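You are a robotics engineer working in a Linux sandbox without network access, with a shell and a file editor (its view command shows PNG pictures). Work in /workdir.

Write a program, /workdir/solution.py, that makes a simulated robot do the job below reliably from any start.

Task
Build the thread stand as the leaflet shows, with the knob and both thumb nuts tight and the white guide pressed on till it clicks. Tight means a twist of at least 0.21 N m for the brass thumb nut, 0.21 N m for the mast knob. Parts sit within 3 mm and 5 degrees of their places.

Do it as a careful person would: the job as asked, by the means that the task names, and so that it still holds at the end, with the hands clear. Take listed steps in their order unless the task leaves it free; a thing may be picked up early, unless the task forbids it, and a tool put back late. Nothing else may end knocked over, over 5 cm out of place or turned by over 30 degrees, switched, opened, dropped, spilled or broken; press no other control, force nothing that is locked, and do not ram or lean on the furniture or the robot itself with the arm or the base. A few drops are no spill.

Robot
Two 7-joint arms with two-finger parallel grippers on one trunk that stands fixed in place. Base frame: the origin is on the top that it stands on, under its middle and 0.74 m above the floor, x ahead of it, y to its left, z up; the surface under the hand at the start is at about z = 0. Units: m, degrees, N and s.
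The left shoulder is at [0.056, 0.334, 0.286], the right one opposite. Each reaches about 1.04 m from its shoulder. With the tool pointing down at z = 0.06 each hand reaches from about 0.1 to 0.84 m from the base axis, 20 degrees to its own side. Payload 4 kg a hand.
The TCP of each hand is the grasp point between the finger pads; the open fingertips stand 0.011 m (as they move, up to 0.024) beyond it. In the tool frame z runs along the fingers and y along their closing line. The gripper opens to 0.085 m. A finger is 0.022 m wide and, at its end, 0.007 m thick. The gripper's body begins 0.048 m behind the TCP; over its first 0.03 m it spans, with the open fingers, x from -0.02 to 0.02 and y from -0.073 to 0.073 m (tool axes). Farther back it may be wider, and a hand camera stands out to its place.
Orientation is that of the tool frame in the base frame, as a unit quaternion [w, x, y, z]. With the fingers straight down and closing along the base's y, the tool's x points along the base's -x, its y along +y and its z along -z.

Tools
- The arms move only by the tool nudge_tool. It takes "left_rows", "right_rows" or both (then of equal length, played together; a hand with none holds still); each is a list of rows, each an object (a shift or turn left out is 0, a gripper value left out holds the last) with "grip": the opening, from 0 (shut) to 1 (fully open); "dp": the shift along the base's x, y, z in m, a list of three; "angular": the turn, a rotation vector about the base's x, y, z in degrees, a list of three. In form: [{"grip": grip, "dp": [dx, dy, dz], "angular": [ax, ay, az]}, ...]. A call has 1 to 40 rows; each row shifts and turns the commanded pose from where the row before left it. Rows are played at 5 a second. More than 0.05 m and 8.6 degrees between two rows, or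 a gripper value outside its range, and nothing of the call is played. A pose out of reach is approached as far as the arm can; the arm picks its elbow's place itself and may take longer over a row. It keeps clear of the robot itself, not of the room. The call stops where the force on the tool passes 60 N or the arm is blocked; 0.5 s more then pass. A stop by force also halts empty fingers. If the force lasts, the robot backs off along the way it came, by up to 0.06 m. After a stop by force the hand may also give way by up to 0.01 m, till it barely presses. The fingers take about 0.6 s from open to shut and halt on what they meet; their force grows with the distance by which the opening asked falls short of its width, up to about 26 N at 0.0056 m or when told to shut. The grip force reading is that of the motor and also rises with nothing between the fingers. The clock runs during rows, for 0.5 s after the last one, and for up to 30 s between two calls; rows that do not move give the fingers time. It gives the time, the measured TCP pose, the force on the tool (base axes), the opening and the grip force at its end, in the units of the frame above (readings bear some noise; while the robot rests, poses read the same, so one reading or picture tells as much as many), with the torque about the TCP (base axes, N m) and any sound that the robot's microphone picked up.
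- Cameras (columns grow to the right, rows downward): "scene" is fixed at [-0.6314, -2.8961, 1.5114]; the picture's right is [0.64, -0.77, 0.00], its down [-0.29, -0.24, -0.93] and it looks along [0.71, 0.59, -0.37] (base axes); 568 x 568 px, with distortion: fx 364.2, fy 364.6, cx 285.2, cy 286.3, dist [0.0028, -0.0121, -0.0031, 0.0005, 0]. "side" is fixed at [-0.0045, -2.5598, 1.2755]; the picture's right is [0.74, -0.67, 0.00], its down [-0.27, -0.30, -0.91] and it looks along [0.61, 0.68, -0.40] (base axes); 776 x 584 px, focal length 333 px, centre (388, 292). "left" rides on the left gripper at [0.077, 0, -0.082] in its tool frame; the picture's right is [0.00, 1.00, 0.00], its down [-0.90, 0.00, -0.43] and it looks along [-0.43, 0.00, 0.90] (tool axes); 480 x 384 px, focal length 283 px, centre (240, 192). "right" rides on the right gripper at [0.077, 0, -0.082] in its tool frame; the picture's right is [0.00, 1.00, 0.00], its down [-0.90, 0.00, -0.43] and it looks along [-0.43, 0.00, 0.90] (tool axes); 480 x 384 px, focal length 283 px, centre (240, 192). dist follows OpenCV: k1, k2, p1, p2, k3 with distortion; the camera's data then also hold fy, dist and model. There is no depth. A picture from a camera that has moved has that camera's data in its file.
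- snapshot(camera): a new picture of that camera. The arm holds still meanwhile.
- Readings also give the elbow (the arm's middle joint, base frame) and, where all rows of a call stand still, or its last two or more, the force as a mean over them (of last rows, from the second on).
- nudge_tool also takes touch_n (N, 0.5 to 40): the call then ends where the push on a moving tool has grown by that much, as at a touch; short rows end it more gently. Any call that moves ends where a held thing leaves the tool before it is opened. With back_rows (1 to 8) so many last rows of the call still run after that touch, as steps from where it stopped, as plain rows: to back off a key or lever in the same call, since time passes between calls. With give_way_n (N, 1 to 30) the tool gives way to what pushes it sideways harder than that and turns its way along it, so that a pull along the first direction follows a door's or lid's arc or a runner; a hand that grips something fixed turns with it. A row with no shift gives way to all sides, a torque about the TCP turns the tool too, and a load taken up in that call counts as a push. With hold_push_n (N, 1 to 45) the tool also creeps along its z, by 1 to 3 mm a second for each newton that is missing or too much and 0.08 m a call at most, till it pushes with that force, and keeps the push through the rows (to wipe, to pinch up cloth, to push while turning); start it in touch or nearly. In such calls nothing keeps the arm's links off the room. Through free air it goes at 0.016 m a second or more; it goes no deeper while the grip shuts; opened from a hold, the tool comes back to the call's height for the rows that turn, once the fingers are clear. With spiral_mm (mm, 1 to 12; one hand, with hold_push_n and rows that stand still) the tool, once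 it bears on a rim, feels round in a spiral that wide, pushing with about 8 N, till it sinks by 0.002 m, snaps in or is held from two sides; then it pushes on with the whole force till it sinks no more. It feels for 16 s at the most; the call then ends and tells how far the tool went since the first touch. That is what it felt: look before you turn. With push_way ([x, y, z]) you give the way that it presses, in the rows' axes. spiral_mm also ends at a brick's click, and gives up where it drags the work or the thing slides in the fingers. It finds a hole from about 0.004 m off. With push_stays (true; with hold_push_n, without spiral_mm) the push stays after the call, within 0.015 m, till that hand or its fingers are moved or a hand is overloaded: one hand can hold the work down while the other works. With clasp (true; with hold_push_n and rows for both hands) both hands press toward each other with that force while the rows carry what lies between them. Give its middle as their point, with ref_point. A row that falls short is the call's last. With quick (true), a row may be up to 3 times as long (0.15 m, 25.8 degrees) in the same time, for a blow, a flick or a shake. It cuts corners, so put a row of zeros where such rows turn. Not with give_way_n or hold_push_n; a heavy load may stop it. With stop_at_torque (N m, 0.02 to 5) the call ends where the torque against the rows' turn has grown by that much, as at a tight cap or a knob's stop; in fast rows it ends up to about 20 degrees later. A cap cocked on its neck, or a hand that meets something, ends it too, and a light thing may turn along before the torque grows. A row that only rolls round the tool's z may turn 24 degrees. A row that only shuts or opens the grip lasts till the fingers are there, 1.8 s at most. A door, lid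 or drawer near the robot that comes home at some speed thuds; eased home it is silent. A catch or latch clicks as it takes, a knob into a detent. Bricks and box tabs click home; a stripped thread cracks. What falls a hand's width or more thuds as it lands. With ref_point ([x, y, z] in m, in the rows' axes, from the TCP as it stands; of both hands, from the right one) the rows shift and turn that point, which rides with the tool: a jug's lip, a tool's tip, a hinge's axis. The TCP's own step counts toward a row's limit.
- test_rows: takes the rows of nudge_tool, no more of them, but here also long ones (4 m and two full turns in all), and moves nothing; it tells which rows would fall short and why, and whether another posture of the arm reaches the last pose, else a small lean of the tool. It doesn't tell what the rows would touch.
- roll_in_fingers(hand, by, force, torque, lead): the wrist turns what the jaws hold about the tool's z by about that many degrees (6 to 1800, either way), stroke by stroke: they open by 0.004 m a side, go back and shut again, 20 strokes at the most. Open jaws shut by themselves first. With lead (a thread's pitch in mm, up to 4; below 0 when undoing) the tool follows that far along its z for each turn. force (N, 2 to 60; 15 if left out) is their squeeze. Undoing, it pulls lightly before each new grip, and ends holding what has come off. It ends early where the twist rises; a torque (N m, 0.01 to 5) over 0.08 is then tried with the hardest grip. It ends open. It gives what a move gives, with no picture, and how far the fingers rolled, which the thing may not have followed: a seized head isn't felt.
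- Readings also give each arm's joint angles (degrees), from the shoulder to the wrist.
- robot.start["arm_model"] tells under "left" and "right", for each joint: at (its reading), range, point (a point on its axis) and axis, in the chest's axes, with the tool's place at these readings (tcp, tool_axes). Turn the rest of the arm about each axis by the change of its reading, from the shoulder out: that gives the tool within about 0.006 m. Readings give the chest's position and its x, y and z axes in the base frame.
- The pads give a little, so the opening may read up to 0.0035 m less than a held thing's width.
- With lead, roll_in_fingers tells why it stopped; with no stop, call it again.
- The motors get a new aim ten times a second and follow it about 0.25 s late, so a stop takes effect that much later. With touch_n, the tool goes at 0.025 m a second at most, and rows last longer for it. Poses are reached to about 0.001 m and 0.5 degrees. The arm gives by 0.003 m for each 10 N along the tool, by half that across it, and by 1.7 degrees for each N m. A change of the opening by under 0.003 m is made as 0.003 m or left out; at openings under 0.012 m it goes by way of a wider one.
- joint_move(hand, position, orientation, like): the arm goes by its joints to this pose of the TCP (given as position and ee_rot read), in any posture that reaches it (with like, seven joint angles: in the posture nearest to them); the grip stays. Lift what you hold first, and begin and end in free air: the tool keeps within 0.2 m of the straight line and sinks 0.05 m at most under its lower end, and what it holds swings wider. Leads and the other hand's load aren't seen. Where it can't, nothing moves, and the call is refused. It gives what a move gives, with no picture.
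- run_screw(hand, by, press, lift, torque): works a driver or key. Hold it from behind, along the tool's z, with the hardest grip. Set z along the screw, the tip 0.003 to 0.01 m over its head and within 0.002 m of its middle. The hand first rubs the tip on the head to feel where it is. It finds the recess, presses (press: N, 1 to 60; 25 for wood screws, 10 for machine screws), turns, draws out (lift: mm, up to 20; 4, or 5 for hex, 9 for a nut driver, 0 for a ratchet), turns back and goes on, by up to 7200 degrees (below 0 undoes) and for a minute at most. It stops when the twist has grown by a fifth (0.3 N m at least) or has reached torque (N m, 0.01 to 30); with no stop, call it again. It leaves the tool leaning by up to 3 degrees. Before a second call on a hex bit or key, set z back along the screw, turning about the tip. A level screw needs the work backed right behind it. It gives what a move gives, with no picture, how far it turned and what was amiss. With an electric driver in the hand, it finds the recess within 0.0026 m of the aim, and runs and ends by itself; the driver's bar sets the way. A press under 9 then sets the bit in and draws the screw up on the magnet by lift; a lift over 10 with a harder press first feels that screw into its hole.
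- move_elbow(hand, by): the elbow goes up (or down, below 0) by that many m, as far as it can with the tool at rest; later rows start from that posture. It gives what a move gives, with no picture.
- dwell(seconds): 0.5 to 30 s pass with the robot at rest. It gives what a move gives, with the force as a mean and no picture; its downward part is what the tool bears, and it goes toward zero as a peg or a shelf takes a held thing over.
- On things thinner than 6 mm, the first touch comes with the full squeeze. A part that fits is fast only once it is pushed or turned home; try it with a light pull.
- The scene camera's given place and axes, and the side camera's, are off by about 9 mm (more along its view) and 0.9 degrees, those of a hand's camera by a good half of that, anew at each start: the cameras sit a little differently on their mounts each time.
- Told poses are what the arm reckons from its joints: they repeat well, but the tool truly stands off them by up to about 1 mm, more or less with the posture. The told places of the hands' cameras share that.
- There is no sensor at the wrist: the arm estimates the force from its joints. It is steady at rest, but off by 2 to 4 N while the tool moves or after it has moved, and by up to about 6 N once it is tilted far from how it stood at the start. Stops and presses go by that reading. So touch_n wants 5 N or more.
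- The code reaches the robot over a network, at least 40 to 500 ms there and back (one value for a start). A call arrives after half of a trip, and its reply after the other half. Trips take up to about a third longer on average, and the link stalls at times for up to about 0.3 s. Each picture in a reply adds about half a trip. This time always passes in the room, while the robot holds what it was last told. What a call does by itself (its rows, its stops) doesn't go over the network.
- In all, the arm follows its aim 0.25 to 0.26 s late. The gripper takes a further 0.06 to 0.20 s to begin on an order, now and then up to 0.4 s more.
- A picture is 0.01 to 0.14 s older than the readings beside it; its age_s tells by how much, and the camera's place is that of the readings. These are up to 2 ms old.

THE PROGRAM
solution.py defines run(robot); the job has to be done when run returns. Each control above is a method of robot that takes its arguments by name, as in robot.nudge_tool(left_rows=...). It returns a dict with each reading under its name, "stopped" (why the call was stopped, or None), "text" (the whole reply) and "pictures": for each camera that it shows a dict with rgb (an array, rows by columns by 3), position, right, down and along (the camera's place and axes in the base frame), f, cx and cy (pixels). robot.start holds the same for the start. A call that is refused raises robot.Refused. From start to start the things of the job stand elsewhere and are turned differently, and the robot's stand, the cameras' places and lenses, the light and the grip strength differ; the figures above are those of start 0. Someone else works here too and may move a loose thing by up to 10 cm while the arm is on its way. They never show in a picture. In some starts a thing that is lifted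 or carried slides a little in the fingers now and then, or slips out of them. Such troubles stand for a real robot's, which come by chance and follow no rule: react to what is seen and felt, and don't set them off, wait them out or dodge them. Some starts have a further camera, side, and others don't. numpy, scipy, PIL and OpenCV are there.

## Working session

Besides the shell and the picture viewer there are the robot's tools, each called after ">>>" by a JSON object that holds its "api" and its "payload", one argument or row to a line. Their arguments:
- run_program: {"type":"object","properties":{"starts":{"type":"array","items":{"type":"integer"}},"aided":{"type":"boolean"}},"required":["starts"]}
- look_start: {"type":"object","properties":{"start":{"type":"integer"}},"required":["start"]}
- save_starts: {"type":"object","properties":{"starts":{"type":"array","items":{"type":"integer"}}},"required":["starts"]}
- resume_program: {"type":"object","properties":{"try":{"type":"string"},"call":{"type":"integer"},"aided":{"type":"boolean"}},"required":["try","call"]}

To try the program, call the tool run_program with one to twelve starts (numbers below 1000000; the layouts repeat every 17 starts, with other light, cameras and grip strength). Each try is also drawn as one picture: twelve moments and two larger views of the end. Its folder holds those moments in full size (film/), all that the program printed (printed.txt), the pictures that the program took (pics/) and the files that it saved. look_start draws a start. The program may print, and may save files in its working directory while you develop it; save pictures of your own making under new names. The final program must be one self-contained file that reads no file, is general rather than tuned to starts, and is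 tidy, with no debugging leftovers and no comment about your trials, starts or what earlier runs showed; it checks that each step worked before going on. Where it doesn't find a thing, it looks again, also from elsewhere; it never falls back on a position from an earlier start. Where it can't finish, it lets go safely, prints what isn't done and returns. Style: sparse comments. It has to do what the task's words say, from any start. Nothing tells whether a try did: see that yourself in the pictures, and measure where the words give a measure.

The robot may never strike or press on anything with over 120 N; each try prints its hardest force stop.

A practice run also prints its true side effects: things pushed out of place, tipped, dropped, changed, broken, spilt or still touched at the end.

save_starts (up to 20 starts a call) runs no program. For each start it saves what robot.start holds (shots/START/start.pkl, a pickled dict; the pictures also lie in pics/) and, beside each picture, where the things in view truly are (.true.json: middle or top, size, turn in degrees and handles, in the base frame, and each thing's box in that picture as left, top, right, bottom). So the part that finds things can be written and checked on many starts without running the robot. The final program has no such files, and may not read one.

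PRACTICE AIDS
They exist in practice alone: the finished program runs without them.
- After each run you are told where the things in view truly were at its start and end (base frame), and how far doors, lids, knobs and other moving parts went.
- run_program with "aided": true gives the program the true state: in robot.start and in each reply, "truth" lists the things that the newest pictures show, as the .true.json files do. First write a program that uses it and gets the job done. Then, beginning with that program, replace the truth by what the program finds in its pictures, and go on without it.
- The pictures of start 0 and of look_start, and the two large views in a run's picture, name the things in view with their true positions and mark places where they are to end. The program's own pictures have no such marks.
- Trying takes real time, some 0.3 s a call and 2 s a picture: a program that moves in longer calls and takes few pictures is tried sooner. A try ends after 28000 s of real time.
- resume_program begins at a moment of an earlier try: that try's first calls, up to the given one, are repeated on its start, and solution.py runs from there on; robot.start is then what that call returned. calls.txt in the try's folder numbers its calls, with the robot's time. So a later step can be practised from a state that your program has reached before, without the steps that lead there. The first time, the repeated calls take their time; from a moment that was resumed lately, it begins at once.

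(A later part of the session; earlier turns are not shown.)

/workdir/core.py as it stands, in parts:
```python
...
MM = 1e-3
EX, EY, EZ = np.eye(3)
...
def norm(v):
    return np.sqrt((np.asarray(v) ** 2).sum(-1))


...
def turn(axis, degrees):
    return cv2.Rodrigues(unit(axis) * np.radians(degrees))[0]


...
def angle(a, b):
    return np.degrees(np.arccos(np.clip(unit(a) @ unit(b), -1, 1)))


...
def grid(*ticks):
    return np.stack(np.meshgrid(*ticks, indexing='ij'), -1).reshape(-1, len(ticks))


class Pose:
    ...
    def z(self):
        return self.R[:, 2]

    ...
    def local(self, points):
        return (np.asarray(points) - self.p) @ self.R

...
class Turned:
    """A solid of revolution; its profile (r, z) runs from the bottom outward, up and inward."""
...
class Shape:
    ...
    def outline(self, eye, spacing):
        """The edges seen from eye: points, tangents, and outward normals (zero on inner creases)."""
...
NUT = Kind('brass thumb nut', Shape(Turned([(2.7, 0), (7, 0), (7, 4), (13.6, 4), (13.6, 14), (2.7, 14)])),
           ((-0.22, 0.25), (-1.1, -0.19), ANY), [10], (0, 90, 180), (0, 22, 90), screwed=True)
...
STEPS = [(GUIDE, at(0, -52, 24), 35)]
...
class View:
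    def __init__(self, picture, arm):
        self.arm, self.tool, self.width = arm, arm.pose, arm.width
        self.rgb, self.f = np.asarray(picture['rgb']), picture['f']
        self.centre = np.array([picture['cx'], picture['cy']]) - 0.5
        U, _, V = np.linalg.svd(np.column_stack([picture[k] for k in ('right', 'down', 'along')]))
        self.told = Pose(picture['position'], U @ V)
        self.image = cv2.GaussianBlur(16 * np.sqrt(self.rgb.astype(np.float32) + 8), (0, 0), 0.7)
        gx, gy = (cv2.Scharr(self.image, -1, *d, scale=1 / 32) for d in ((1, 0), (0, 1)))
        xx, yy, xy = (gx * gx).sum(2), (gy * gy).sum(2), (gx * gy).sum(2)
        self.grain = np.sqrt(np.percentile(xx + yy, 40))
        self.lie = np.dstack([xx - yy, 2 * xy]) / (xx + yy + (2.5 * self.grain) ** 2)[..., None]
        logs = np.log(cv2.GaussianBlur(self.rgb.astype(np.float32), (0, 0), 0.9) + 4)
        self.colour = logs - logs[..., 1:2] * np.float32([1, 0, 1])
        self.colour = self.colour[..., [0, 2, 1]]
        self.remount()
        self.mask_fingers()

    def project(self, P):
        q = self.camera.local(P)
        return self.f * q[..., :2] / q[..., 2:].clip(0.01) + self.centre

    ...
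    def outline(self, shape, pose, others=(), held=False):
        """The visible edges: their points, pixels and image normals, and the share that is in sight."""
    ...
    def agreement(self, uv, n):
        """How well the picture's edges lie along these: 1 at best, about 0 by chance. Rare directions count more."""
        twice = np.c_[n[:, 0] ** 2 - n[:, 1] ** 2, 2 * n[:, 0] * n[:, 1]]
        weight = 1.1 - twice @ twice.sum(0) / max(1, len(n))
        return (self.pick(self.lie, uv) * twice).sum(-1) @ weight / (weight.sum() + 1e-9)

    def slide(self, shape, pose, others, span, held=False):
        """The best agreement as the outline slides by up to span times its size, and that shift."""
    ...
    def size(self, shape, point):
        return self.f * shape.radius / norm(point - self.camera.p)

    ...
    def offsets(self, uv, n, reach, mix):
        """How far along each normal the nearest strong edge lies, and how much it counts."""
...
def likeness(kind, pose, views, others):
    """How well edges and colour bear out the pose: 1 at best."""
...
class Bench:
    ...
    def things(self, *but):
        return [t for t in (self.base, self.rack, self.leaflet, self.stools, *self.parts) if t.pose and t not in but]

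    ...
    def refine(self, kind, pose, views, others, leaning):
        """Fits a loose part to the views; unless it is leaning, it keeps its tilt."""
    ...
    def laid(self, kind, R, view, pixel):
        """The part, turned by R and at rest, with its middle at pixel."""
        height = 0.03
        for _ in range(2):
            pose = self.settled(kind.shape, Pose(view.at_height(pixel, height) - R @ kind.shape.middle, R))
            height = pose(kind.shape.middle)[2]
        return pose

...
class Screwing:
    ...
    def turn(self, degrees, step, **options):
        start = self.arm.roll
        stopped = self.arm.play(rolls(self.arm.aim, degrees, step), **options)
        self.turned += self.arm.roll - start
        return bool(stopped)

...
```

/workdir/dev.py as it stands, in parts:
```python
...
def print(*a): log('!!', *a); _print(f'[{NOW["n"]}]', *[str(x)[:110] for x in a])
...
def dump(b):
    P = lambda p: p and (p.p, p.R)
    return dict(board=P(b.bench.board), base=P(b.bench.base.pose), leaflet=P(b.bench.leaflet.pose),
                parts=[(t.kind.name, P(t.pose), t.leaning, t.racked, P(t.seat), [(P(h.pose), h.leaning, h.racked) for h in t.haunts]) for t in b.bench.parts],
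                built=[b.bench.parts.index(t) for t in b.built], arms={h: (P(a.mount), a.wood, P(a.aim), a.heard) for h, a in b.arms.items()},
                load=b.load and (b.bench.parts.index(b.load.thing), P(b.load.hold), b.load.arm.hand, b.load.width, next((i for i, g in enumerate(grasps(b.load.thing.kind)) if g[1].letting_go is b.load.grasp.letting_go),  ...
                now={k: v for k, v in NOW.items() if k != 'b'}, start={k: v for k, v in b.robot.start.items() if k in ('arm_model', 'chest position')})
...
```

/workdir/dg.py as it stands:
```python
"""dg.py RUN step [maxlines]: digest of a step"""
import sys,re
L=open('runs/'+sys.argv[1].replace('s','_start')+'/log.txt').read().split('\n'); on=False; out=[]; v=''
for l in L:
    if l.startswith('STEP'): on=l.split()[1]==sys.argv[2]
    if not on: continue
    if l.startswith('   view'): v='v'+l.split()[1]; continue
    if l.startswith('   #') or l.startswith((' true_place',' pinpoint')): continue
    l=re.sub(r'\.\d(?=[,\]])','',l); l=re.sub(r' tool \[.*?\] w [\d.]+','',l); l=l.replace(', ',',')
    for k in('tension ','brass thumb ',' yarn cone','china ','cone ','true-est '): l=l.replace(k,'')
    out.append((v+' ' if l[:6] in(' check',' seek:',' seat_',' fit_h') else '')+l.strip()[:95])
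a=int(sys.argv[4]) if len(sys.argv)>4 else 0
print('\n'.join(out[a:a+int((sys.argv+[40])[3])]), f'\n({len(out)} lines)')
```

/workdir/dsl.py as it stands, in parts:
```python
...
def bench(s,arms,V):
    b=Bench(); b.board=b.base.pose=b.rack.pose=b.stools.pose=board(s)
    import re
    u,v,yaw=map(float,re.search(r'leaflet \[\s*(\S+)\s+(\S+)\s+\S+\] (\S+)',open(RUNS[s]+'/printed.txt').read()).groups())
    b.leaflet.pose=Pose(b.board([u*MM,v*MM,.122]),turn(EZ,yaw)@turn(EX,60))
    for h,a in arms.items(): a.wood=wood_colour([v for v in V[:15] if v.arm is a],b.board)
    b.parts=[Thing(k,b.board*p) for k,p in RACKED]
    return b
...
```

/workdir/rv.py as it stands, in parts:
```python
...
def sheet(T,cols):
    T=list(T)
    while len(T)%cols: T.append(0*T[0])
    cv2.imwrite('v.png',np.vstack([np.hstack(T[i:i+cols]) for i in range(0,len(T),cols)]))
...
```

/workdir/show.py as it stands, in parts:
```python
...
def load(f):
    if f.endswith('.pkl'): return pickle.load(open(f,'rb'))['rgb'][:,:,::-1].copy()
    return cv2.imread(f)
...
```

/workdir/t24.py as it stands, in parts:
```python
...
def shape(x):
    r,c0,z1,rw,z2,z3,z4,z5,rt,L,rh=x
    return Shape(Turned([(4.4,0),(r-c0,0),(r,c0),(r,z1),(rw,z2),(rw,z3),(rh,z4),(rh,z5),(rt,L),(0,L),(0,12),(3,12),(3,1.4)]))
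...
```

View /workdir/v.png

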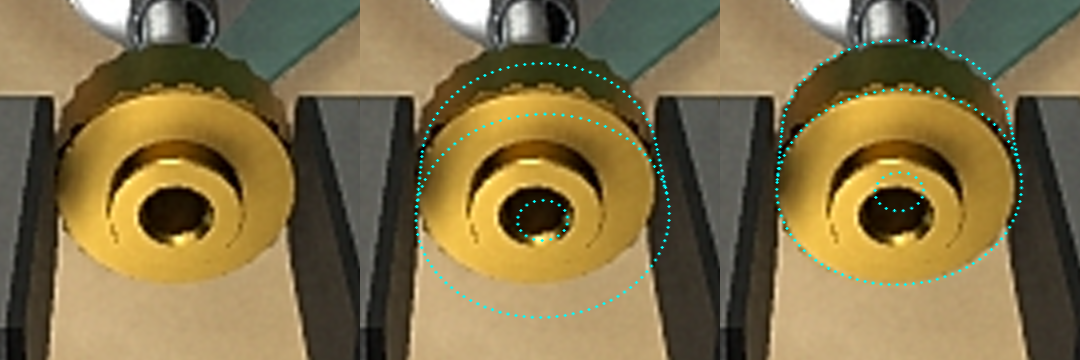

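```bash
cd /workdir && export OMP_NUM_THREADS=1
cat > t47.py <<'E'
import pickle,glob,collections
IX=[]
for r in sorted(glob.glob('runs/0[12][7801234]_start*')):
    for f in sorted(glob.glob(r+'/v[0-9]*.pkl')):
        d=pickle.load(open(f,'rb'))
        if 'extra' not in d: continue
        IX.append((r[5:].replace('_start','s'),int(f[-7:-4]),d['tag'],len(d['extra']['built']),[(o['name'],o['centre'],o['tilt']) for o in d['truth'] or [] if 'tilt' in o and 'centre' in o]))
pickle.dump(IX,open('index.pkl','wb'))
C=collections.defaultdict(list)
for r,n,tag,step,T in IX:
    for name,c,t in T:
        if t>120: C[r,name].append(n)
for k,v in C.items(): print(k,v[:3],len(v))
print(len(IX), max(t for *_,T in IX for *_,t in T))
E
python3 t47.py; python3 -c "
import pickle
for n in (88,90,91): d=pickle.load(open(f'runs/024_start51/v{n:03d}.pkl','rb')); print(n,d['tag'],[o['name'] for o in d['truth']])
print(pickle.load(open('runs/024_start51/v082.pkl','rb'))['truth'][-1:])"
```

```text
('020s24', 'tension disc') [26, 27, 28] 118
('020s24', 'mast knob') [137, 138, 139] 16
('020s25', 'tension spring') [69, 70, 71] 220
('020s25', 'mast knob') [465] 1
('020s26', 'mast knob') [152, 153, 154] 5
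('020s28', 'green mast') [107, 108, 109] 183
('020s29', 'tension disc') [22, 23, 24] 223
('020s29', 'tension spring') [77, 78, 79] 61
('020s29', 'mast knob') [161, 162, 163] 4
('022s37', 'guide arm') [96, 97, 98] 8
('024s52', 'china guide') [18, 19, 20] 4
('024s53', 'brass thumb nut') [72, 73, 97] 13
('024s54', 'tension spring') [48, 49, 50] 41
('024s58', 'tension disc') [33, 34, 35] 100
('024s58', 'tension spring') [63, 64, 65] 67
('024s58', 'mast knob') [159, 160, 161] 3
('024s59', 'brass thumb nut') [60, 61, 62] 64
('024s61', 'tension spring') [54, 55, 56] 141
('024s62', 'tension spring') [57, 58, 59] 56
('024s63', 'tension disc') [22, 23, 24] 122
7627 180
88 take []
90 look_at []
91 take []
[{'name': 'thread stand board', 'centre': [0.523, 0.113, 0.015], 'size': [0.8, 0.28, 0.03], 'yaw': 45.0, 'tilt': 0, 'foot_top_z': [0.0, 0.03]}]
```

```bash
cd /workdir && export OMP_NUM_THREADS=1 && python3 - <<'E'
import pickle,collections
IX=pickle.load(open('index.pkl','rb'))
C=collections.defaultdict(list)
for r,n,tag,step,T in IX:
    for name,c,t in T:
        if t>120 and name.split()[-1] in('nut','knob','guide','holder'): C[r,name].append(f'{n}{tag[:4]}{step}z{c[2]*1000:.0f}')
for k,v in C.items(): print(k,' '.join(v[:16]),'..',v[-1])
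E
python3 dg.py 024s59 7 30; python3 dg.py 024s53 7 14;  python3 dg.py 024s53 8 24
```

```text
('020s24', 'mast knob') 137look18z16 138look18z16 139look18z16 140take18z16 141look18z16 142look18z16 143take18z16 144look18z16 145look18z16 146take18z16 147hove18z308 148hove18z299 149hove18z43 150let_18z21 151look18z21 152take18z21 .. 152take18z21
('020s25', 'mast knob') 465look18z21 .. 465look18z21
('020s26', 'mast knob') 152look18z21 153look18z21 154look18z21 155look18z21 156take18z21 .. 156take18z21
('020s29', 'mast knob') 161look18z21 162look18z21 163look18z21 164take18z21 .. 164take18z21
('024s52', 'china guide') 18look0z14 19look0z14 20look0z14 21take0z14 .. 21take0z14
('024s53', 'brass thumb nut') 72look8z7 73take8z7 97take11z67 98look11z67 99look11z67 100take11z67 115hove13z67 116let_13z67 117look14z67 134hove17z67 135let_17z67 139let_18z67 140squa18z67 .. 140squa18z67
('024s58', 'mast knob') 159look18z21 160look18z21 161take18z21 .. 161take18z21
('024s59', 'brass thumb nut') 60look7z7 61look7z7 62take7z7 63look7z7 64look7z7 65take7z7 66look7z7 67look7z7 68take7z7 69hove7z89 70let_7z67 71look8z67 73hove8z67 74hove8z67 75hove8z67 76let_8z67 .. 150squa18z67
STEP 7 nut after call 179 t391.3 cpu 57
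v58 check: True nut [73,-228,-2] t1 s0.86 | [-1,-0,0] t0
plan: right cost 27 tilt 0 to [-66,-52,50]
DROP nut 4 [66,-208,133]
!! the nut slipped out
v60 seek: nut [81,-234,-2] t0 s0.91
v61 check: True nut [81,-234,-2] t0 s0.95 | [-2,-0,0] t180
plan: right cost 25 tilt 0 to [-66,-52,50]
!! the grip on the nut is amiss
v63 seek: nut [87,-239,-2] t0 s0.91
v64 check: True nut [87,-239,-2] t1 s0.94 | [-1,-1,0] t180
plan: right cost 33 tilt 0 to [-66,-52,50]
!! the grip on the nut is amiss
v66 seek: nut [87,-239,-2] t0 s0.91
v67 check: True nut [87,-239,-2] t1 s0.94 | [-1,-1,0] t180
plan: right cost 32 tilt 0 to [-66,-52,50]
v69 fit_held: [0,-0,0] [0,-0,-0] e0.66 [-2,-0,0] tilt 179
lower: left 7.0 of 7,off [0,0]
tighten: False turned 2275 range -130 130
tighten: True turned 2369 range -130 130
v70 seat_in: 0.34 -0.3 
(21 lines)
STEP 7 nut after call 217 t430.3 cpu 56
v65 check: True nut [-273,-74,7] t1 s0.82
plan: right cost 20 tilt 0 to [-66,-52,50]
v67 fit_held: [-0,0,-0] [-0,0,0] e0.85
lower: left 6.1 of 7,off [-0,-0]
tighten: True turned 2286 range -130 130
v68 seat_in: 0.33 0.4 
(7 lines)
STEP 8 nut after call 260 t580.3 cpu 57
v69 check: True nut [219,-205,-1] t1 s0.94 | [0,-0,-0] t0
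plan: left cost 55 tilt 15 to [-160,-100,0] (3s)
DROP nut 0 [219,-204,28]
!! the nut slipped out
v71 seek: nut [258,-198,-2] t0 s0.86
v72 check: True nut [258,-198,-2] t0 s0.95 | [1,-0,0] t180
plan: left cost 67 tilt 30 to [-160,-100,0] (3s)
!! the grip on the nut is amiss
v74 seek: nut [260,-206,-2] t0 s0.89
v75 check: True nut [260,-206,-2] t1 s0.95
plan: left cost 68 tilt 30 to [-160,-100,0] (2s)
v77 fit_held: [-0,-0,0] [0,0,-0] e0.74
lower: left -0.1 of 0,off [-0,-0]
v78 check: False nut [-163,-97,6] t0 s0.76 | [36,101,51] t0
v79 check: False nut [-158,-99,6] t1 s0.83 | [32,98,51] t0
v80 check: False nut [-159,-99,6] t1 s0.71 | [32,99,51] t0
plan: right cost 21 tilt 0 to [66,-52,50]
v82 fit_held: [-0,-0,-0] [0,-0,0] e0.49
lower: left 5.0 of 7,off [0,-0]
tighten: True turned 2273 range -130 130
v83 seat_in: 0.22 -0.8 
(22 lines)
```

```bash
cd /workdir && export OMP_NUM_THREADS=1 && cat cz.py && cat > t48.py <<'E'
from rv import *
T=[]
for a in sys.argv[2:]:
    r,n=a.split(':'); v=load('runs/'+r.replace('s','_start'),int(n))
    C=[t for t in v.bench.parts if sys.argv[1] in t.kind.name and t.pose and not t.seat]
    t=min(C,key=lambda t:norm(v.project(t.middle)-v.centre)); c=v.project(t.middle); k=75/v.size(t.shape,t.middle)
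    M=np.array([[k,0,90-k*c[0]],[0,k,90-k*c[1]]]); T.append(cv2.warpAffine(np.ascontiguousarray(v.rgb[:,:,::-1]),M,(180,180),flags=cv2.INTER_CUBIC))
sheet(T,6)
E
python3 t48.py nut 024s59:{61,62,64,65} 024s53:{72,73,78,79,80,81} 024s51:{90,91} 024s59:{58,59} 024s53:{65,66,69,70} 024s51:{86,87,88} 024s51:{80,81,82}
```

```text
"""cz.py cols size RUN:view:kindprefix[:half_mm] ..: crops round the (true or estimated) part, plain and overlaid"""
from rv import *
T=[]; S=int(sys.argv[2])
for a in sys.argv[3:]:
    r,n,k,*h=a.split(':'); v=load('runs/'+r.replace('s','_start'),int(n)); C=[t for t in v.bench.parts if k in t.kind.name and t.pose and not t.seat]
    O=[np.array(o['centre']) for o in v.truth or [] if k in o['name']]
    c=min([t.middle for t in C]+O*(not C or h[1:]==['t']),key=lambda p:norm(v.project(p)-v.centre)); w=v.f*float((h+[25])[0])*MM/norm(c-v.camera.p); p=v.project(c); sc=S/2/w
    im=cv2.warpAffine(np.ascontiguousarray(v.rgb[:,:,::-1]),np.array([[sc,0,S/2-sc*p[0]],[0,sc,S/2-sc*p[1]]]),(S,S),flags=cv2.INTER_CUBIC)
    for t in C:
        for q in (v.outline(t.shape,t.pose,(),t is v.held)[1]-p)*sc+S/2: cv2.circle(im,(int(q[0]),int(q[1])),1,(255,255,0),-1)
    for o in O: q=(v.project(o)-p)*sc+S/2; cv2.circle(im,(int(q[0]),int(q[1])),3,(0,0,255),-1)
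    cv2.putText(im,f'{r[3:]}:{n} {v.tag}',(3,13),0,.45,(0,255,255),1); T.append(im)
sheet(T,int(sys.argv[1]))
```

View /workdir/v.png

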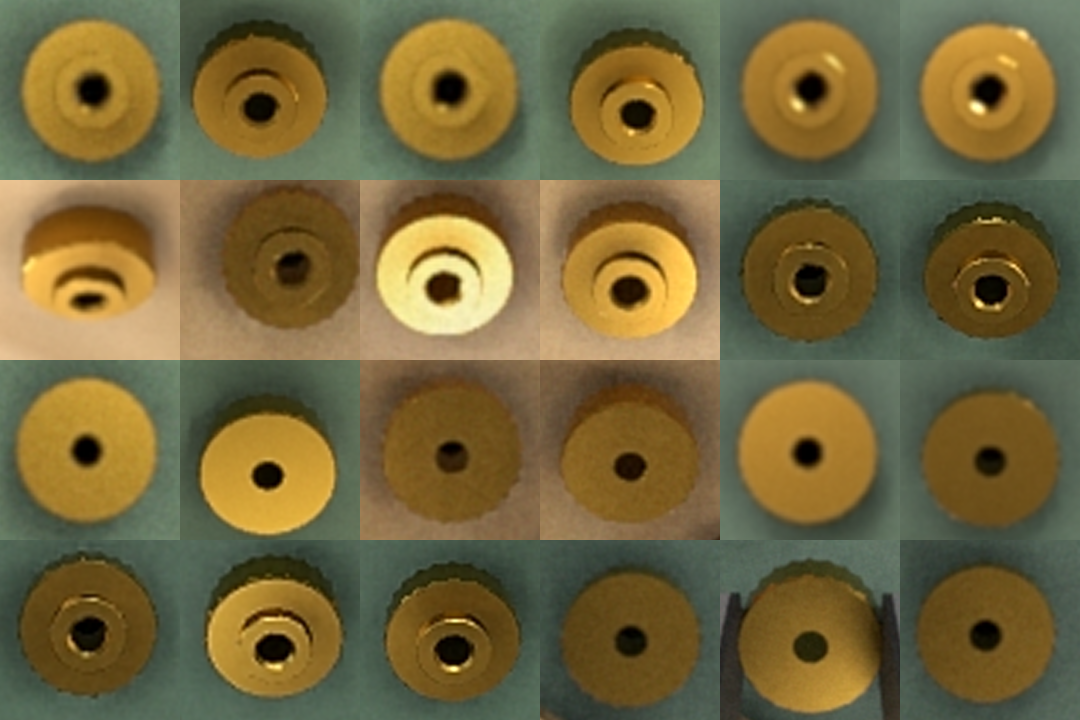

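```bash
cd /workdir && export OMP_NUM_THREADS=1 && cat > t49.py <<'E'
"""collect near views of (near-)vertical nuts/knobs/guides/holders with truth"""
from rv import *
IX=pickle.load(open('index.pkl','rb')); out=[]
flip={('024s53',n) for n in range(71,82)}|{('024s51',n) for n in range(85,92)}
for r,n,tag,step,T in IX:
    if r[:3] not in('020','024','021') or step>18 or tag not in('look_at','take','let_go') or n<16: continue
    kind=STEPS[step][0]
    if 180 not in kind.rests: continue
    d=pickle.load(open(f"runs/{r.replace('s','_start')}/v{n:03d}.pkl",'rb')); cam=np.array(d['position']); al=np.array(d['along'])
    C=[(i,Pose(*p),le) for i,(nm,p,le,ra,se,_) in enumerate(d['extra']['parts']) if nm==kind.name and p and not se and not ra]
    C=[c for c in C if norm(c[1].p-cam)<.25 and angle(c[1].p-cam,al)<25 and c[1].p[2]<.07 and c[1](kind.shape.middle)[2]<.04]
    if not C: continue
    i,pose,le=min(C,key=lambda c:angle(c[1].p-cam,al))
    if abs(pose.z[2])<.9: continue
    O=[t for nm,c,t in T if nm==kind.name and norm(c-pose(kind.shape.middle))<.012]
    t=180 if (r,n) in flip else O[0] if O else None
    out.append((r,n,tag,kind.name,i,t))
pickle.dump(out,open('vert.pkl','wb'))
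import collections; print(collections.Counter((o[3],o[5] and o[5]//60) for o in out))
E
python3 t49.py
cat > t50.py <<'E'
from rv import *
import collections
def telling(shape,poses,views,others):
    margin=[]
    for view in views:
        outlines=[view.outline(shape,pose,others)[1:3] for pose in poses]
        for sign,(uv,n),(rival,_) in zip((1,-1),outlines,outlines[::-1]):
            own=norm(uv[:,None]-rival).min(1,initial=9)>2.5
            if own.any():
                offset,weight=view.offsets(uv[own],n[own],2,np.eye(3))
                margin+=[(weight*np.exp(-offset**2)-0.25).sum()/(own.sum()+8), view.agreement(uv[own],n[own]),own.sum()]
            else: margin+=[0,0,0]
    return margin
NUT.shape=Shape(Turned([(4.2, 0), (7, 0), (7, 4), (13.6, 4), (13.6, 14), (2.7, 14),(2.7,1.5)]))
R=collections.defaultdict(list)
for r,n,tag,name,i,t in pickle.load(open('vert.pkl','rb')):
    v=load('runs/'+r.replace('s','_start'),n); th=v.bench.parts[i]; kind=th.kind; others=v.bench.things(th)
    pix=v.project(th.middle); B=v.bench; poses=[]
    for tilt in (0,180):
        p=B.laid(kind,turn(EY,tilt),v,pix); _,sh=v.slide(kind.shape,p,others,.4); poses.append(B.refine(kind,B.laid(kind,turn(EY,tilt),v,pix+sh),[v],others,False))
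    R[name,tag,t and t>120].append((r,n,*[likeness(kind,p,[v],others) for p in poses],*telling(kind.shape,poses,[v],others),angle(v.camera.p-th.middle,EZ)))
pickle.dump(R,open('vertR.pkl','wb'))
for k in sorted(R,key=str):
    A=np.array([x[2:] for x in R[k]]); f=lambda a:np.percentile(a,[0,10,50,90,100]).round(2)
    print(k,len(A),'like',f(A[:,0]-A[:,1]),'tell',f(A[:,2]-A[:,5]))
E
python3 t50.py
```

```text
Counter({('brass thumb nut', None): 128, ('cone holder', 0): 114, ('brass thumb nut', 0): 105, ('cone holder', None): 57, ('china guide', 0): 43, ('mast knob', 0): 36, ('china guide', None): 29, ('mast knob', None): 25, ('brass thumb nut', 3): 19, ('mast knob', 3): 12, ('mast knob', 1): 5, ('mast knob', 2): 2, ('china guide', 2): 2})
('brass thumb nut', 'let_go', 0) 7 like [0.19 0.19 0.19 0.21 0.24] tell [0.08 0.1  0.16 0.18 0.19]
('brass thumb nut', 'let_go', None) 11 like [-0.39  0.05  0.2   0.24  0.24] tell [-0.34 -0.24  0.16  0.29  0.31]
('brass thumb nut', 'let_go', True) 1 like [0.02 0.02 0.02 0.02 0.02] tell [-0.26 -0.26 -0.26 -0.26 -0.26]
('brass thumb nut', 'look_at', 0) 47 like [0.14 0.16 0.18 0.22 0.62] tell [0.01 0.1  0.14 0.25 0.61]
('brass thumb nut', 'look_at', None) 70 like [-0.19  0.04  0.18  0.21  0.29] tell [-0.3  -0.02  0.14  0.17  0.26]
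('brass thumb nut', 'look_at', True) 10 like [0.05 0.06 0.08 0.12 0.13] tell [-0.36 -0.34 -0.26 -0.2  -0.2 ]
('brass thumb nut', 'take', 0) 51 like [0.14 0.18 0.21 0.23 0.26] tell [0.07 0.1  0.14 0.17 0.4 ]
('brass thumb nut', 'take', None) 47 like [0.03 0.17 0.21 0.23 0.24] tell [-0.3   0.1   0.14  0.17  0.34]
('brass thumb nut', 'take', True) 8 like [0.01 0.02 0.06 0.09 0.09] tell [-0.47 -0.38 -0.32 -0.25 -0.25]
('china guide', 'let_go', 0) 11 like [0.01 0.01 0.05 0.06 0.09] tell [-0.07 -0.07  0.14  0.2   0.21]
('china guide', 'let_go', None) 7 like [0.01 0.02 0.04 0.05 0.05] tell [-0.14 -0.02  0.08  0.1   0.11]
('china guide', 'look_at', 0) 21 like [0.02 0.03 0.07 0.1  0.11] tell [-0.05 -0.02  0.06  0.19  0.27]
('china guide', 'look_at', None) 15 like [0.02 0.04 0.07 0.11 0.12] tell [-0.02  0.    0.1   0.23  0.27]
('china guide', 'look_at', True) 2 like [0.12 0.12 0.12 0.12 0.12] tell [-0.1  -0.08 -0.02  0.03  0.05]
('china guide', 'take', 0) 11 like [-0.02  0.01  0.04  0.08  0.09] tell [-0.1  -0.09  0.02  0.22  0.26]
('china guide', 'take', None) 7 like [0.02 0.04 0.06 0.07 0.07] tell [0.03 0.03 0.12 0.18 0.22]
('cone holder', 'let_go', 0) 10 like [0.27 0.29 0.4  0.46 0.47] tell [0.36 0.47 0.53 0.58 0.58]
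('cone holder', 'let_go', None) 3 like [0.38 0.38 0.38 0.39 0.39] tell [0.4  0.41 0.43 0.49 0.5 ]
('cone holder', 'look_at', False) 58 like [-0.12  0.    0.27  0.33  0.43] tell [-0.06  0.06  0.4   0.53  0.66]
('cone holder', 'look_at', None) 29 like [-0.05  0.04  0.29  0.36  0.44] tell [-0.05  0.11  0.47  0.58  0.59]
('cone holder', 'take', False) 46 like [-0.04  0.11  0.37  0.43  0.52] tell [-0.02  0.07  0.5   0.57  0.64]
('cone holder', 'take', None) 25 like [0.01 0.19 0.39 0.46 0.48] tell [-0.    0.28  0.54  0.62  0.64]
('mast knob', 'let_go', 0) 5 like [0.2  0.22 0.25 0.33 0.37] tell [0.36 0.42 0.54 0.61 0.62]
('mast knob', 'let_go', True) 1 like [-0.12 -0.12 -0.12 -0.12 -0.12] tell [-0.39 -0.39 -0.39 -0.39 -0.39]
('mast knob', 'look_at', 0) 20 like [0.15 0.2  0.24 0.25 0.3 ] tell [-0.02  0.01  0.22  0.56  0.58]
('mast knob', 'look_at', None) 12 like [0.18 0.22 0.24 0.26 0.26] tell [0.1  0.11 0.34 0.48 0.53]
('mast knob', 'look_at', True) 8 like [-0.1  -0.1  -0.09 -0.02  0.02] tell [-0.45 -0.43 -0.34 -0.11  0.12]
('mast knob', 'take', 0) 16 like [0.09 0.18 0.24 0.27 0.66] tell [0.01 0.29 0.52 0.62 0.63]
('mast knob', 'take', None) 13 like [-0.1   0.18  0.21  0.27  0.27] tell [-0.32  0.33  0.5   0.56  0.58]
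('mast knob', 'take', True) 5 like [-0.16 -0.14 -0.08  0.02  0.09] tell [-0.38 -0.38 -0.32 -0.13 -0.04]
```

```bash
cd /workdir && export OMP_NUM_THREADS=1 && python3 - <<'E'
import pickle,numpy as np
R=pickle.load(open('vertR.pkl','rb'))
for k in R:
    if k[2] is None and 'guide' not in k[0]: print(k,[(x[0],x[1],round(x[4]-x[7],2)) for x in R[k] if x[4]-x[7]<-.04])
    if k[2] and ('guide' in k[0] or 'knob' in k[0]): print(k,[(x[0],x[1],round(x[4]-x[7],2)) for x in R[k]])
E
python3 dg.py 024s52 0 30; python3 t48.py china 024s52:{18,19,20,21} 024s52:{23,24,25,26,27,28,29,30}
```

```text
('brass thumb nut', 'look_at', None) [('020s20', 64, np.float64(-0.26)), ('020s20', 71, np.float64(-0.17)), ('020s20', 72, np.float64(-0.3)), ('024s51', 111, np.float64(-0.08)), ('024s51', 112, np.float64(-0.07)), ('024s51', 151, np.float64(-0.07))]
('brass thumb nut', 'take', None) [('020s20', 65, np.float64(-0.3)), ('020s20', 73, np.float64(-0.27))]
('brass thumb nut', 'let_go', None) [('020s20', 70, np.float64(-0.24)), ('021s43', 70, np.float64(-0.34))]
('mast knob', 'look_at', None) []
('mast knob', 'take', None) [('020s25', 466, np.float64(-0.32))]
('mast knob', 'look_at', True) [('020s24', 139, np.float64(0.12)), ('020s24', 151, np.float64(-0.45)), ('020s25', 465, np.float64(-0.33)), ('020s26', 154, np.float64(-0.42)), ('020s26', 155, np.float64(-0.21)), ('020s29', 162, np.float64(-0.27)), ('020s29', 163, np.float64(-0.4)), ('024s58', 160, np.float64(-0.35))]
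('mast knob', 'take', True) [('020s24', 146, np.float64(-0.04)), ('020s24', 152, np.float64(-0.38)), ('020s26', 156, np.float64(-0.38)), ('020s29', 164, np.float64(-0.32)), ('024s58', 161, np.float64(-0.27))]
('mast knob', 'let_go', True) [('020s24', 150, np.float64(-0.39))]
('cone holder', 'let_go', None) []
('cone holder', 'look_at', None) [('021s36', 103, np.float64(-0.05))]
('cone holder', 'take', None) []
('china guide', 'look_at', True) [('024s52', 19, np.float64(-0.1)), ('024s52', 20, np.float64(0.05))]
STEP 0 guide after call 37 t69.4 cpu 14
v16 check: True guide [79,106,9] t89 s0.72 | [1,0,-0] t90
plan: left cost 64 tilt 90 to [-151,-128,9] (5s)
DROP guide 3 [66,79,133]
!! the guide slipped out
v18 seek: guide [118,122,14] t19 s0.71
v19 check: False guide [118,122,13] t16 s0.71L | [-4,2,-8] t127
v20 check: False guide [115,125,12] t27 s0.60L | [-0,2,-7] t127
plan: left cost 44 tilt 15 to [0,-52,24] (3s)
!! the grip on the guide is amiss
v22 seek: guide [138,141,-0] t89 s0.76
v23 check: True guide [138,141,0] t86 s0.83 | [1,0,-0] t88
plan: none (5s)
plan: none (5s)
plan: left cost 94 tilt 90 to [-151,-128,9] (4s)
!! the fingers met something by the guide
v25 check: True guide [138,141,0] t86 s0.80 | [1,0,-0] t88
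plan: none (5s)
plan: none (5s)
plan: left cost 87 tilt 90 to [-151,-128,9] (4s)
!! the fingers met something by the guide
v27 check: True guide [138,141,0] t86 s0.78 | [1,0,-0] t88
plan: none (5s)
plan: none (5s)
plan: left cost 87 tilt 90 to [-151,-128,9] (4s)
!! the fingers met something by the guide
v29 check: True guide [138,141,0] t87 s0.77 | [1,0,-0] t88
plan: none (5s)
plan: none (5s)
plan: left cost 117 tilt 120 to [-151,-128,9] (4s) 
(38 lines)Traceback (most recent call last):
  File "/workdir/t48.py", line 6, in <module>
    t=min(C,key=lambda t:norm(v.project(t.middle)-v.centre)); c=v.project(t.middle); k=75/v.size(t.shape,t.middle)
ValueError: min() iterable argument is empty
```

View /workdir/v.png

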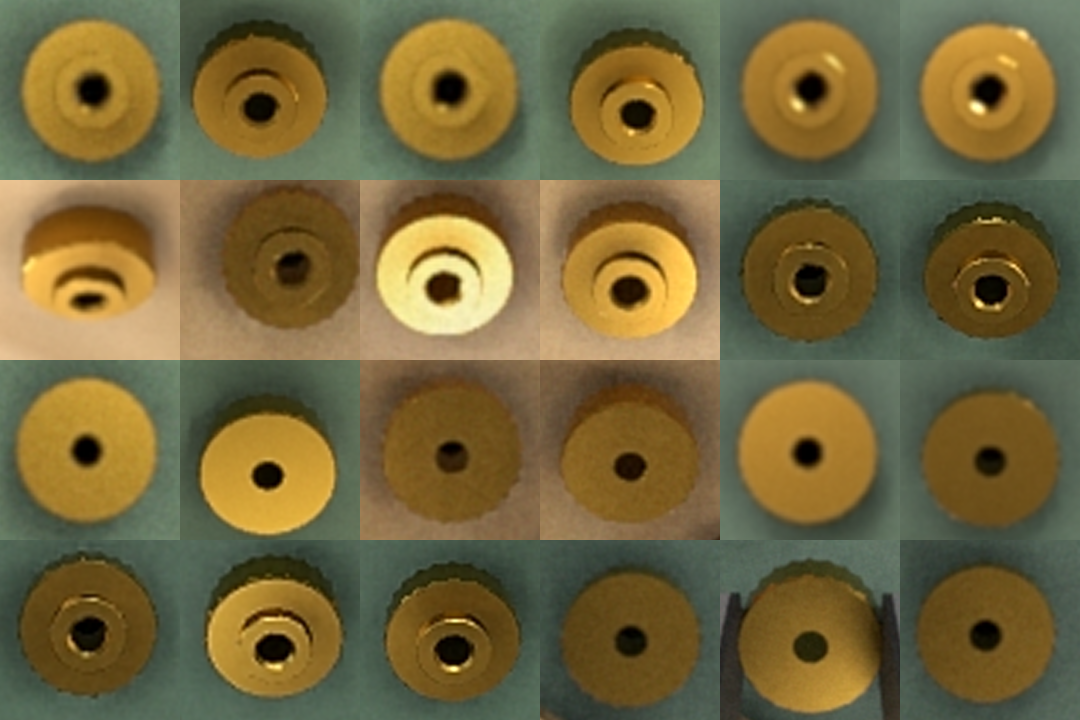

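```bash
cd /workdir && export OMP_NUM_THREADS=1 && cat > t50.py <<'E'
from rv import *
import collections
NUT.shape=Shape(Turned([(4.2, 0), (7, 0), (7, 4), (13.6, 4), (13.6, 14), (2.7, 14),(2.7,1.5)]))
R=collections.defaultdict(list)
known={('020s20',64),('020s20',65),('020s20',70),('020s20',71),('020s20',72),('020s20',73),('020s25',466)}
for r,n,tag,name,i,t in pickle.load(open('vert.pkl','rb')):
    if (r=='024s51' and n>100) or 'holder' in name or (t and 30<t<160): continue
    v=load('runs/'+r.replace('s','_start'),n); th=v.bench.parts[i]; kind=th.kind; others=v.bench.things(th)
    pix=v.project(th.middle); B=v.bench; poses=[]
    p=B.laid(kind,turn(EY,180),v,pix); _,sh=v.slide(kind.shape,p,others,.4); p=B.refine(kind,B.laid(kind,turn(EY,180),v,pix+sh),[v],others,False)
    P_,uv,nn,_=v.outline(kind.shape,p,others); Q=p.local(P_); own=(Q[:,2]<.5*MM)&(norm(Q[:,:2])<8*MM)
    if not own.any(): continue
    offset,weight=v.offsets(uv[own],nn[own],2,np.eye(3))
    R[name,bool(t and t>120 or (r,n) in known)].append((r,n,(weight*np.exp(-offset**2)).mean(),v.agreement(uv[own],nn[own]),v.agreement(uv[own]+grid((-1,0,1),(-1,0,1))[:,None],nn[own]).max()))
for k in sorted(R,key=str):
    A=np.array([x[2:] for x in R[k]]); f=lambda a:np.percentile(a,[0,10,50,90,99,100]).round(2)
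    print(k,len(A),*[f(a) for a in A.T],[x[:2] for x in sorted(R[k],key=lambda x:x[4]*(1 if k[1] else -1))[:3]],sep='\n   ')
E
python3 t50.py
```

```text
('brass thumb nut', False)
   219
   [0.03 0.1  0.16 0.21 0.31 0.35]
   [0.04 0.12 0.2  0.28 0.34 0.35]
   [0.11 0.17 0.25 0.33 0.35 0.37]
   [('024s61', 65), ('021s37', 51), ('021s39', 57)]
('brass thumb nut', True)
   25
   [0.35 0.39 0.45 0.58 0.64 0.64]
   [0.36 0.48 0.61 0.69 0.73 0.74]
   [0.47 0.53 0.65 0.72 0.76 0.76]
   [('020s20', 71), ('024s51', 90), ('020s20', 64)]
('china guide', False)
   72
   [0.01 0.02 0.04 0.13 0.19 0.23]
   [-0.13 -0.03  0.    0.04  0.19  0.27]
   [-0.06 -0.    0.02  0.06  0.25  0.38]
   [('021s39', 16), ('020s25', 21), ('024s51', 29)]
('mast knob', False)
   60
   [0.03 0.09 0.22 0.31 0.36 0.37]
   [-0.23  0.07  0.19  0.25  0.28  0.28]
   [-0.12  0.16  0.23  0.29  0.33  0.34]
   [('021s47', 110), ('020s24', 160), ('020s29', 173)]
('mast knob', True)
   13
   [0.41 0.52 0.65 0.68 0.73 0.73]
   [0.76 0.78 0.82 0.88 0.9  0.91]
   [0.76 0.78 0.83 0.88 0.91 0.91]
   [('024s58', 160), ('024s58', 161), ('020s25', 465)]
```

```bash
cd /workdir && export OMP_NUM_THREADS=1 && sed -i -e '/^NUT.shape/d' -e 's/(norm(Q\[:,:2\])<8\*MM)/(abs(norm(Q[:,:2])-5.5*MM)<2.5*MM)/' t50.py && python3 t50.py
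```

```text
('brass thumb nut', False)
   219
   [0.01 0.06 0.1  0.15 0.38 0.4 ]
   [-0.12 -0.03  0.02  0.12  0.33  0.35]
   [-0.02  0.01  0.08  0.2   0.37  0.38]
   [('020s26', 97), ('021s47', 61), ('020s26', 93)]
('brass thumb nut', True)
   25
   [0.45 0.5  0.61 0.74 0.75 0.76]
   [0.26 0.33 0.51 0.6  0.73 0.76]
   [0.4  0.43 0.53 0.63 0.75 0.76]
   [('020s20', 71), ('024s59', 62), ('024s53', 80)]
('china guide', False)
   72
   [0.01 0.02 0.04 0.13 0.19 0.23]
   [-0.13 -0.03  0.    0.04  0.19  0.27]
   [-0.06 -0.    0.02  0.06  0.25  0.38]
   [('021s39', 16), ('020s25', 21), ('024s51', 29)]
('mast knob', False)
   60
   [0.02 0.09 0.26 0.35 0.4  0.4 ]
   [-0.26  0.1   0.25  0.34  0.36  0.36]
   [-0.14  0.21  0.3   0.36  0.44  0.44]
   [('020s24', 160), ('021s47', 110), ('020s29', 173)]
('mast knob', True)
   13
   [0.5  0.56 0.69 0.75 0.8  0.8 ]
   [0.7  0.75 0.8  0.9  0.92 0.92]
   [0.7  0.76 0.82 0.9  0.92 0.92]
   [('024s58', 160), ('020s25', 465), ('024s58', 161)]
```

```bash
cd /workdir && python3 dg.py 024s57 13 44; python3 dg.py 024s52 5 26
```

```text
STEP 13 purple after call 500 t1258.0 cpu 121
v129 check: True purple [-282,83,56] t0 s0.80 | [-1,-0,-0] t0
plan: right cost 3 tilt 0 to [-66,32,23]
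DROP purple 4 [-198,75,187]
!! the purple slipped out
v148 seek: purple [-174,136,59] t16 s0.54 (4s)
v149 check: False purple [-176,131,61] t17 s0.52L | [-5,11,-11] t64
v150 check: False purple LOSTL | true [-172,143,50] t64
v153 seek: purple [-175,133,60] t14 s0.54
v154 check: False purple [-175,134,61] t14 s0.53L | [-4,8,-11] t64
v155 check: False purple LOSTL | true [-172,143,50] t64
v158 seek: purple [-174,135,60] t12 s0.53
v159 check: False purple [-175,134,61] t13 s0.53L | [-4,8,-11] t64
!! the purple is not to be made out
v160 check: False purple [-175,134,61] t14 s0.54L | [-4,8,-11] t64
v161 check: False purple LOSTL | true [-172,143,50] t64
v164 seek: purple [-174,135,60] t13 s0.52
v165 check: False purple [-174,134,60] t14 s0.53L | [-4,8,-10] t64
v166 check: False purple LOSTL | true [-172,143,50] t64
v169 seek: purple [-175,134,60] t13 s0.52
v170 check: False purple [-175,134,61] t14 s0.54L | [-4,8,-11] t64
!! the purple is not to be made out
v171 check: False purple [-175,134,61] t14 s0.55L | [-4,8,-11] t64
v172 check: False purple LOSTL | true [-172,143,50] t64
v175 seek: purple [-175,134,60] t13 s0.51
v176 check: False purple [-175,134,61] t14 s0.54L | [-4,9,-11] t64
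v177 check: False purple LOSTL | true [-172,143,50] t64
v180 seek: purple [-175,134,60] t13 s0.51
v181 check: False purple [-175,133,61] t13 s0.54L | [-4,9,-11] t64
!! the purple is not to be made out
v182 check: False purple [-175,134,61] t14 s0.55L | [-4,8,-11] t64
v183 check: False purple LOSTL | true [-172,143,50] t64
v186 seek: purple [-174,135,60] t12 s0.52
v187 check: False purple [-175,134,61] t14 s0.53L | [-4,8,-11] t64
v188 check: False purple LOSTL | true [-172,143,50] t64
v191 seek: purple [-175,134,60] t13 s0.53
v192 check: False purple [-175,133,61] t14 s0.53L | [-4,9,-11] t64
!! the purple is not to be made out
v193 check: False purple [-175,134,61] t14 s0.54L | [-4,8,-11] t64
v194 check: False purple LOSTL | true [-172,143,50] t64
v197 seek: purple [-175,133,60] t13 s0.53
v198 check: False purple [-175,132,60] t13 s0.53L | [-5,10,-10] t64
v199 check: False purple LOSTL | true [-172,143,50] t64
v202 seek: purple [-175,134,60] t12 s0.53 
(99 lines)
STEP 5 spring after call 190 t430.1 cpu 108
v61 check: True spring [-274,-32,18] t1 s0.00R | [-0,0,0] t0
plan: right cost 40 tilt 0 to [-66,-52,32] (10s)
DROP spring 1 [-272,-33,89]
!! the spring slipped out
v71 seek: spring [-285,-30,9] t31 s0.58
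v72 check: False spring LOSTL | true [-278,-36,22] t37
v75 seek: spring [-279,-42,9] t12 s0.54
v76 check: False spring [-279,-39,10] t32 s0.58L | [-0,2,11] t37
v77 check: False spring LOSTL | true [-278,-36,22] t37
v83 seek: spring [-282,-39,10] t25 s0.50
v84 check: False spring LOSTL | true [-278,-36,22] t37
v91 seek: spring [-286,-29,9] t32 s0.64
v92 check: False spring LOSTL | true [-278,-36,22] t37
!! the spring is not to be made out
v99 seek: spring [-286,-30,9] t32 s0.53
v100 check: False spring LOSTL | true [-278,-36,22] t37
v107 seek: spring [-286,-29,9] t32 s0.63
v108 check: False spring LOSTL | true [-278,-36,22] t37
v115 seek: spring [-286,-29,9] t31 s0.60
v116 check: False spring LOSTL | true [-278,-36,22] t37
v130 seek: spring [-284,-47,9] t50 s0.55 (3s)
v131 check: False spring [-281,-41,10] t33 s0.50L | [-1,5,11] t37
v132 check: False spring LOSTL | true [-278,-36,22] t37 | true [275,-32,19] t0
!! the spring is not to be made out
v134 seek: spring [-279,-42,10] t37 s0.51 
(95 lines)
```

```bash
cd /workdir && grep -E "^STEP 1[3-8]|^!!|^DROP|^END" runs/024_start55/log.txt | cut -c1-90 | sed -n '/STEP 13/,$p' | uniq -c | head -40; grep -E "^STEP 1[12]|^!!|^DROP|^END" runs/024_start61/log.txt | cut -c1-90 | sed -n '/STEP 11/,$p' | uniq -c | head; cat runs/024_start*/log.txt | grep '^!!' | sed -E 's/the (china guide|tension disc|tension spring|brass thumb nut|cork pad|cone holder|purple yarn cone|orange yarn cone|green mast|silver mast|guide arm|mast knob)/X/' | cut -c1-60 | sort | uniq -c | sort -rn
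```

```text
      1 STEP 13 purple yarn cone after call 875 t2257.3 cpu 167
      1 DROP purple yarn cone 4 [-235.2, 34.9, 189.4]
      1 !! the purple yarn cone slipped out
      1 STEP 14 orange yarn cone after call 902 t2320.9 cpu 169
      1 DROP orange yarn cone 5 [262.8, -20.6, 188.4]
      1 !! the orange yarn cone slipped out
      1 STEP 15 green mast after call 929 t2380.4 cpu 172
      1 DROP green mast 7 [-151.3, -72.2, 220.2]
      1 !! the green mast slipped out
      1 STEP 16 silver mast after call 976 t2488.8 cpu 180
      1 DROP silver mast 5 [225.2, -100.8, 236.7]
      1 !! the silver mast slipped out
      1 STEP 17 guide arm after call 1004 t2558.3 cpu 183
      1 STEP 18 mast knob after call 1018 t2589.2 cpu 184
      1 !! The thread stand is built.
      1 END t2758.8 calls 1067 views 356 cpu 186
      1 STEP 11 cone holder after call 351 t829.7 cpu 74
      1 STEP 12 cone holder after call 365 t859.6 cpu 75
      1 DROP cone holder 0 [67.2, -223.6, 47.9]
      2 !! the cone holder slipped out
      1 !! the cone holder did not come up
      1 !! the cone holder slipped out
      3 !! the right hand fell short: None
      7 !! the cone holder is not to be found
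      1 !! Stopped: the cone holder could not be fitted. Not done: cone holder, purple yarn cone, 
      1 END t1775.7 calls 877 views 300 cpu 119
     81 !! X slipped out
     22 !! X is not to be made out
     11 !! X is not to be found
      7 !! The thread stand is built.
      5 !! the grip on X is amiss
      5 !! X did not come up
      4 !! the fingers met something by X
      4 !! X is not where it was
      3 !! the right hand fell short: None
      3 !! the left hand fell short: dropped
      3 !! X cannot be put down as it is held
      2 !! X has come off
      1 !! the left hand fell short: None
      1 !! X has slid in the fingers
      1 !! Stopped: X could not be fitted. Not done: tension spring,
      1 !! Stopped: X could not be fitted. Not done: purple yarn con
      1 !! Stopped: X could not be fitted. Not done: cone holder, pu
      1 !! Stopped: X could not be fitted. Not done: brass thumb nut
```

```bash
cd /workdir && grep -E "^STEP" runs/024_start55/log.txt | awk '{printf "%s:%s ", $2, $(NF-3)}'; echo; python3 dg.py 024s61 12 32; grep -B3 -m2 "fell short: None" runs/024_start61/log.txt | cut -c1-140;  grep -B3 "left hand fell short: None" runs/024_start*/log.txt | cut -c1-160
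```

```text
0:37 1:69 2:82 3:96 4:110 5:138 6:167 7:186 8:227 9:294 10:816 11:845 12:862 13:875 14:902 15:929 16:976 17:1004 18:1018 
STEP 12 holder after call 365 t859.6 cpu 75
v90 check: True holder [68,-222,18] t1 s0.79 | [0,0,-0] t0
plan: right cost 20 tilt 0 to [66,32,23]
DROP holder 0 [67,-223,47]
!! the holder slipped out
v92 seek: holder [66,-225,18] t1 s0.83
v93 check: True holder [67,-225,18] t1 s0.84 | [-0,-0,-0] t0
plan: right cost 21 tilt 0 to [66,32,23]
!! the holder slipped out
v95 seek: holder [90,-102,15] t96 s0.63
watch: ['purple [-337,89,56] t1 s0.76','orange [275,110,56] t1 s0.60']
v96 check: True holder [90,-102,15] t97 s0.70 | [1,0,0] t98
plan: left cost 64 tilt 90 to [-141,-139,18] (5s)
!! the holder did not come up
v98 seek: holder [91,-102,15] t98 s0.68
v99 check: True holder [92,-102,15] t99 s0.71 | [0,0,-0] t97
plan: left cost 65 tilt 105 to [-141,-139,18] (5s)
v101 fit_held: [-0,-0,-0] [0,-1,0] e0.55 [0,0,2] tilt 92
lower: left 2.6 of 0,off [0,0]
v102 check: True holder [-159,-118,15] t97 s0.76 | [1,0,-0] t97
v103 check: True holder [-159,-118,16] t98 s0.75 | [0,0,-1] t97
plan: right cost 79 tilt 60 to [-160,-120,0] (3s)
!! the holder slipped out
!! the right hand fell short: None
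!! the right hand fell short: None
!! the right hand fell short: None
!! the holder is not to be found
!! the holder is not to be found
!! the holder is not to be found
!! the holder is not to be found
!! the holder is not to be found
!! the holder is not to be found 
(36 lines)
   #431 t1006.2 r29 [-170.6, -139.9, 215.5] F[0.0, 0.6, 0.9] w85.2 J3,7 123,-175 e0.38  {'right hand out': 'row 28 (row 28: joint 6, 7 at it
   #432 t1007.2 r1 [-171.9, -140.1, 215.4] F[0.4, 1.1, 1.2] w85.2 J3,7 123,-175 e0.38  
   #433 t1008.0 r29 [-171.9, -140.1, 215.4] F[0.4, 1.1, 1.2] w85.2 J3,7 123,-175 e0.38  {'right hand out': 'row 1 (row 1: joint 6, 7 at its 
!! the right hand fell short: None
   #434 t1008.9 r3 [-171.9, -139.0, 215.3] F[0.4, 0.6, 0.8] w85.2 J3,7 123,-176 e0.38  {'right hand out': 'row 1 (row 1: joint 6, 7 at its e
   #435 t1009.8 r1 [-172.5, -140.9, 215.0] F[0.7, 1.0, 1.1] w85.2 J3,7 123,-175 e0.38  
   #436 t1010.8 r2 [-172.3, -140.9, 215.1] F[0.7, 1.0, 0.5] w85.2 J3,7 122,-175 e0.38  
!! the right hand fell short: None
runs/024_start59/log.txt-   #485 t1215.9 l2 [-177.9, -122.5, 107.0] F[2.2, 1.2, 15.1] w42.1 J3,7 12,-75 e0.57  
runs/024_start59/log.txt-   #486 t1217.0 l1 [-177.8, -123.2, 106.6] F[5.3, 0.8, 21.9] w42.1 J3,7 12,-75 e0.57  
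runs/024_start59/log.txt-   #487 t1218.5 l3 [-181.3, -124.3, 105.3] F[7.2, -5.2, 15.3] w42.1 J3,7 16,-81 e0.57  
runs/024_start59/log.txt:!! the left hand fell short: None
```

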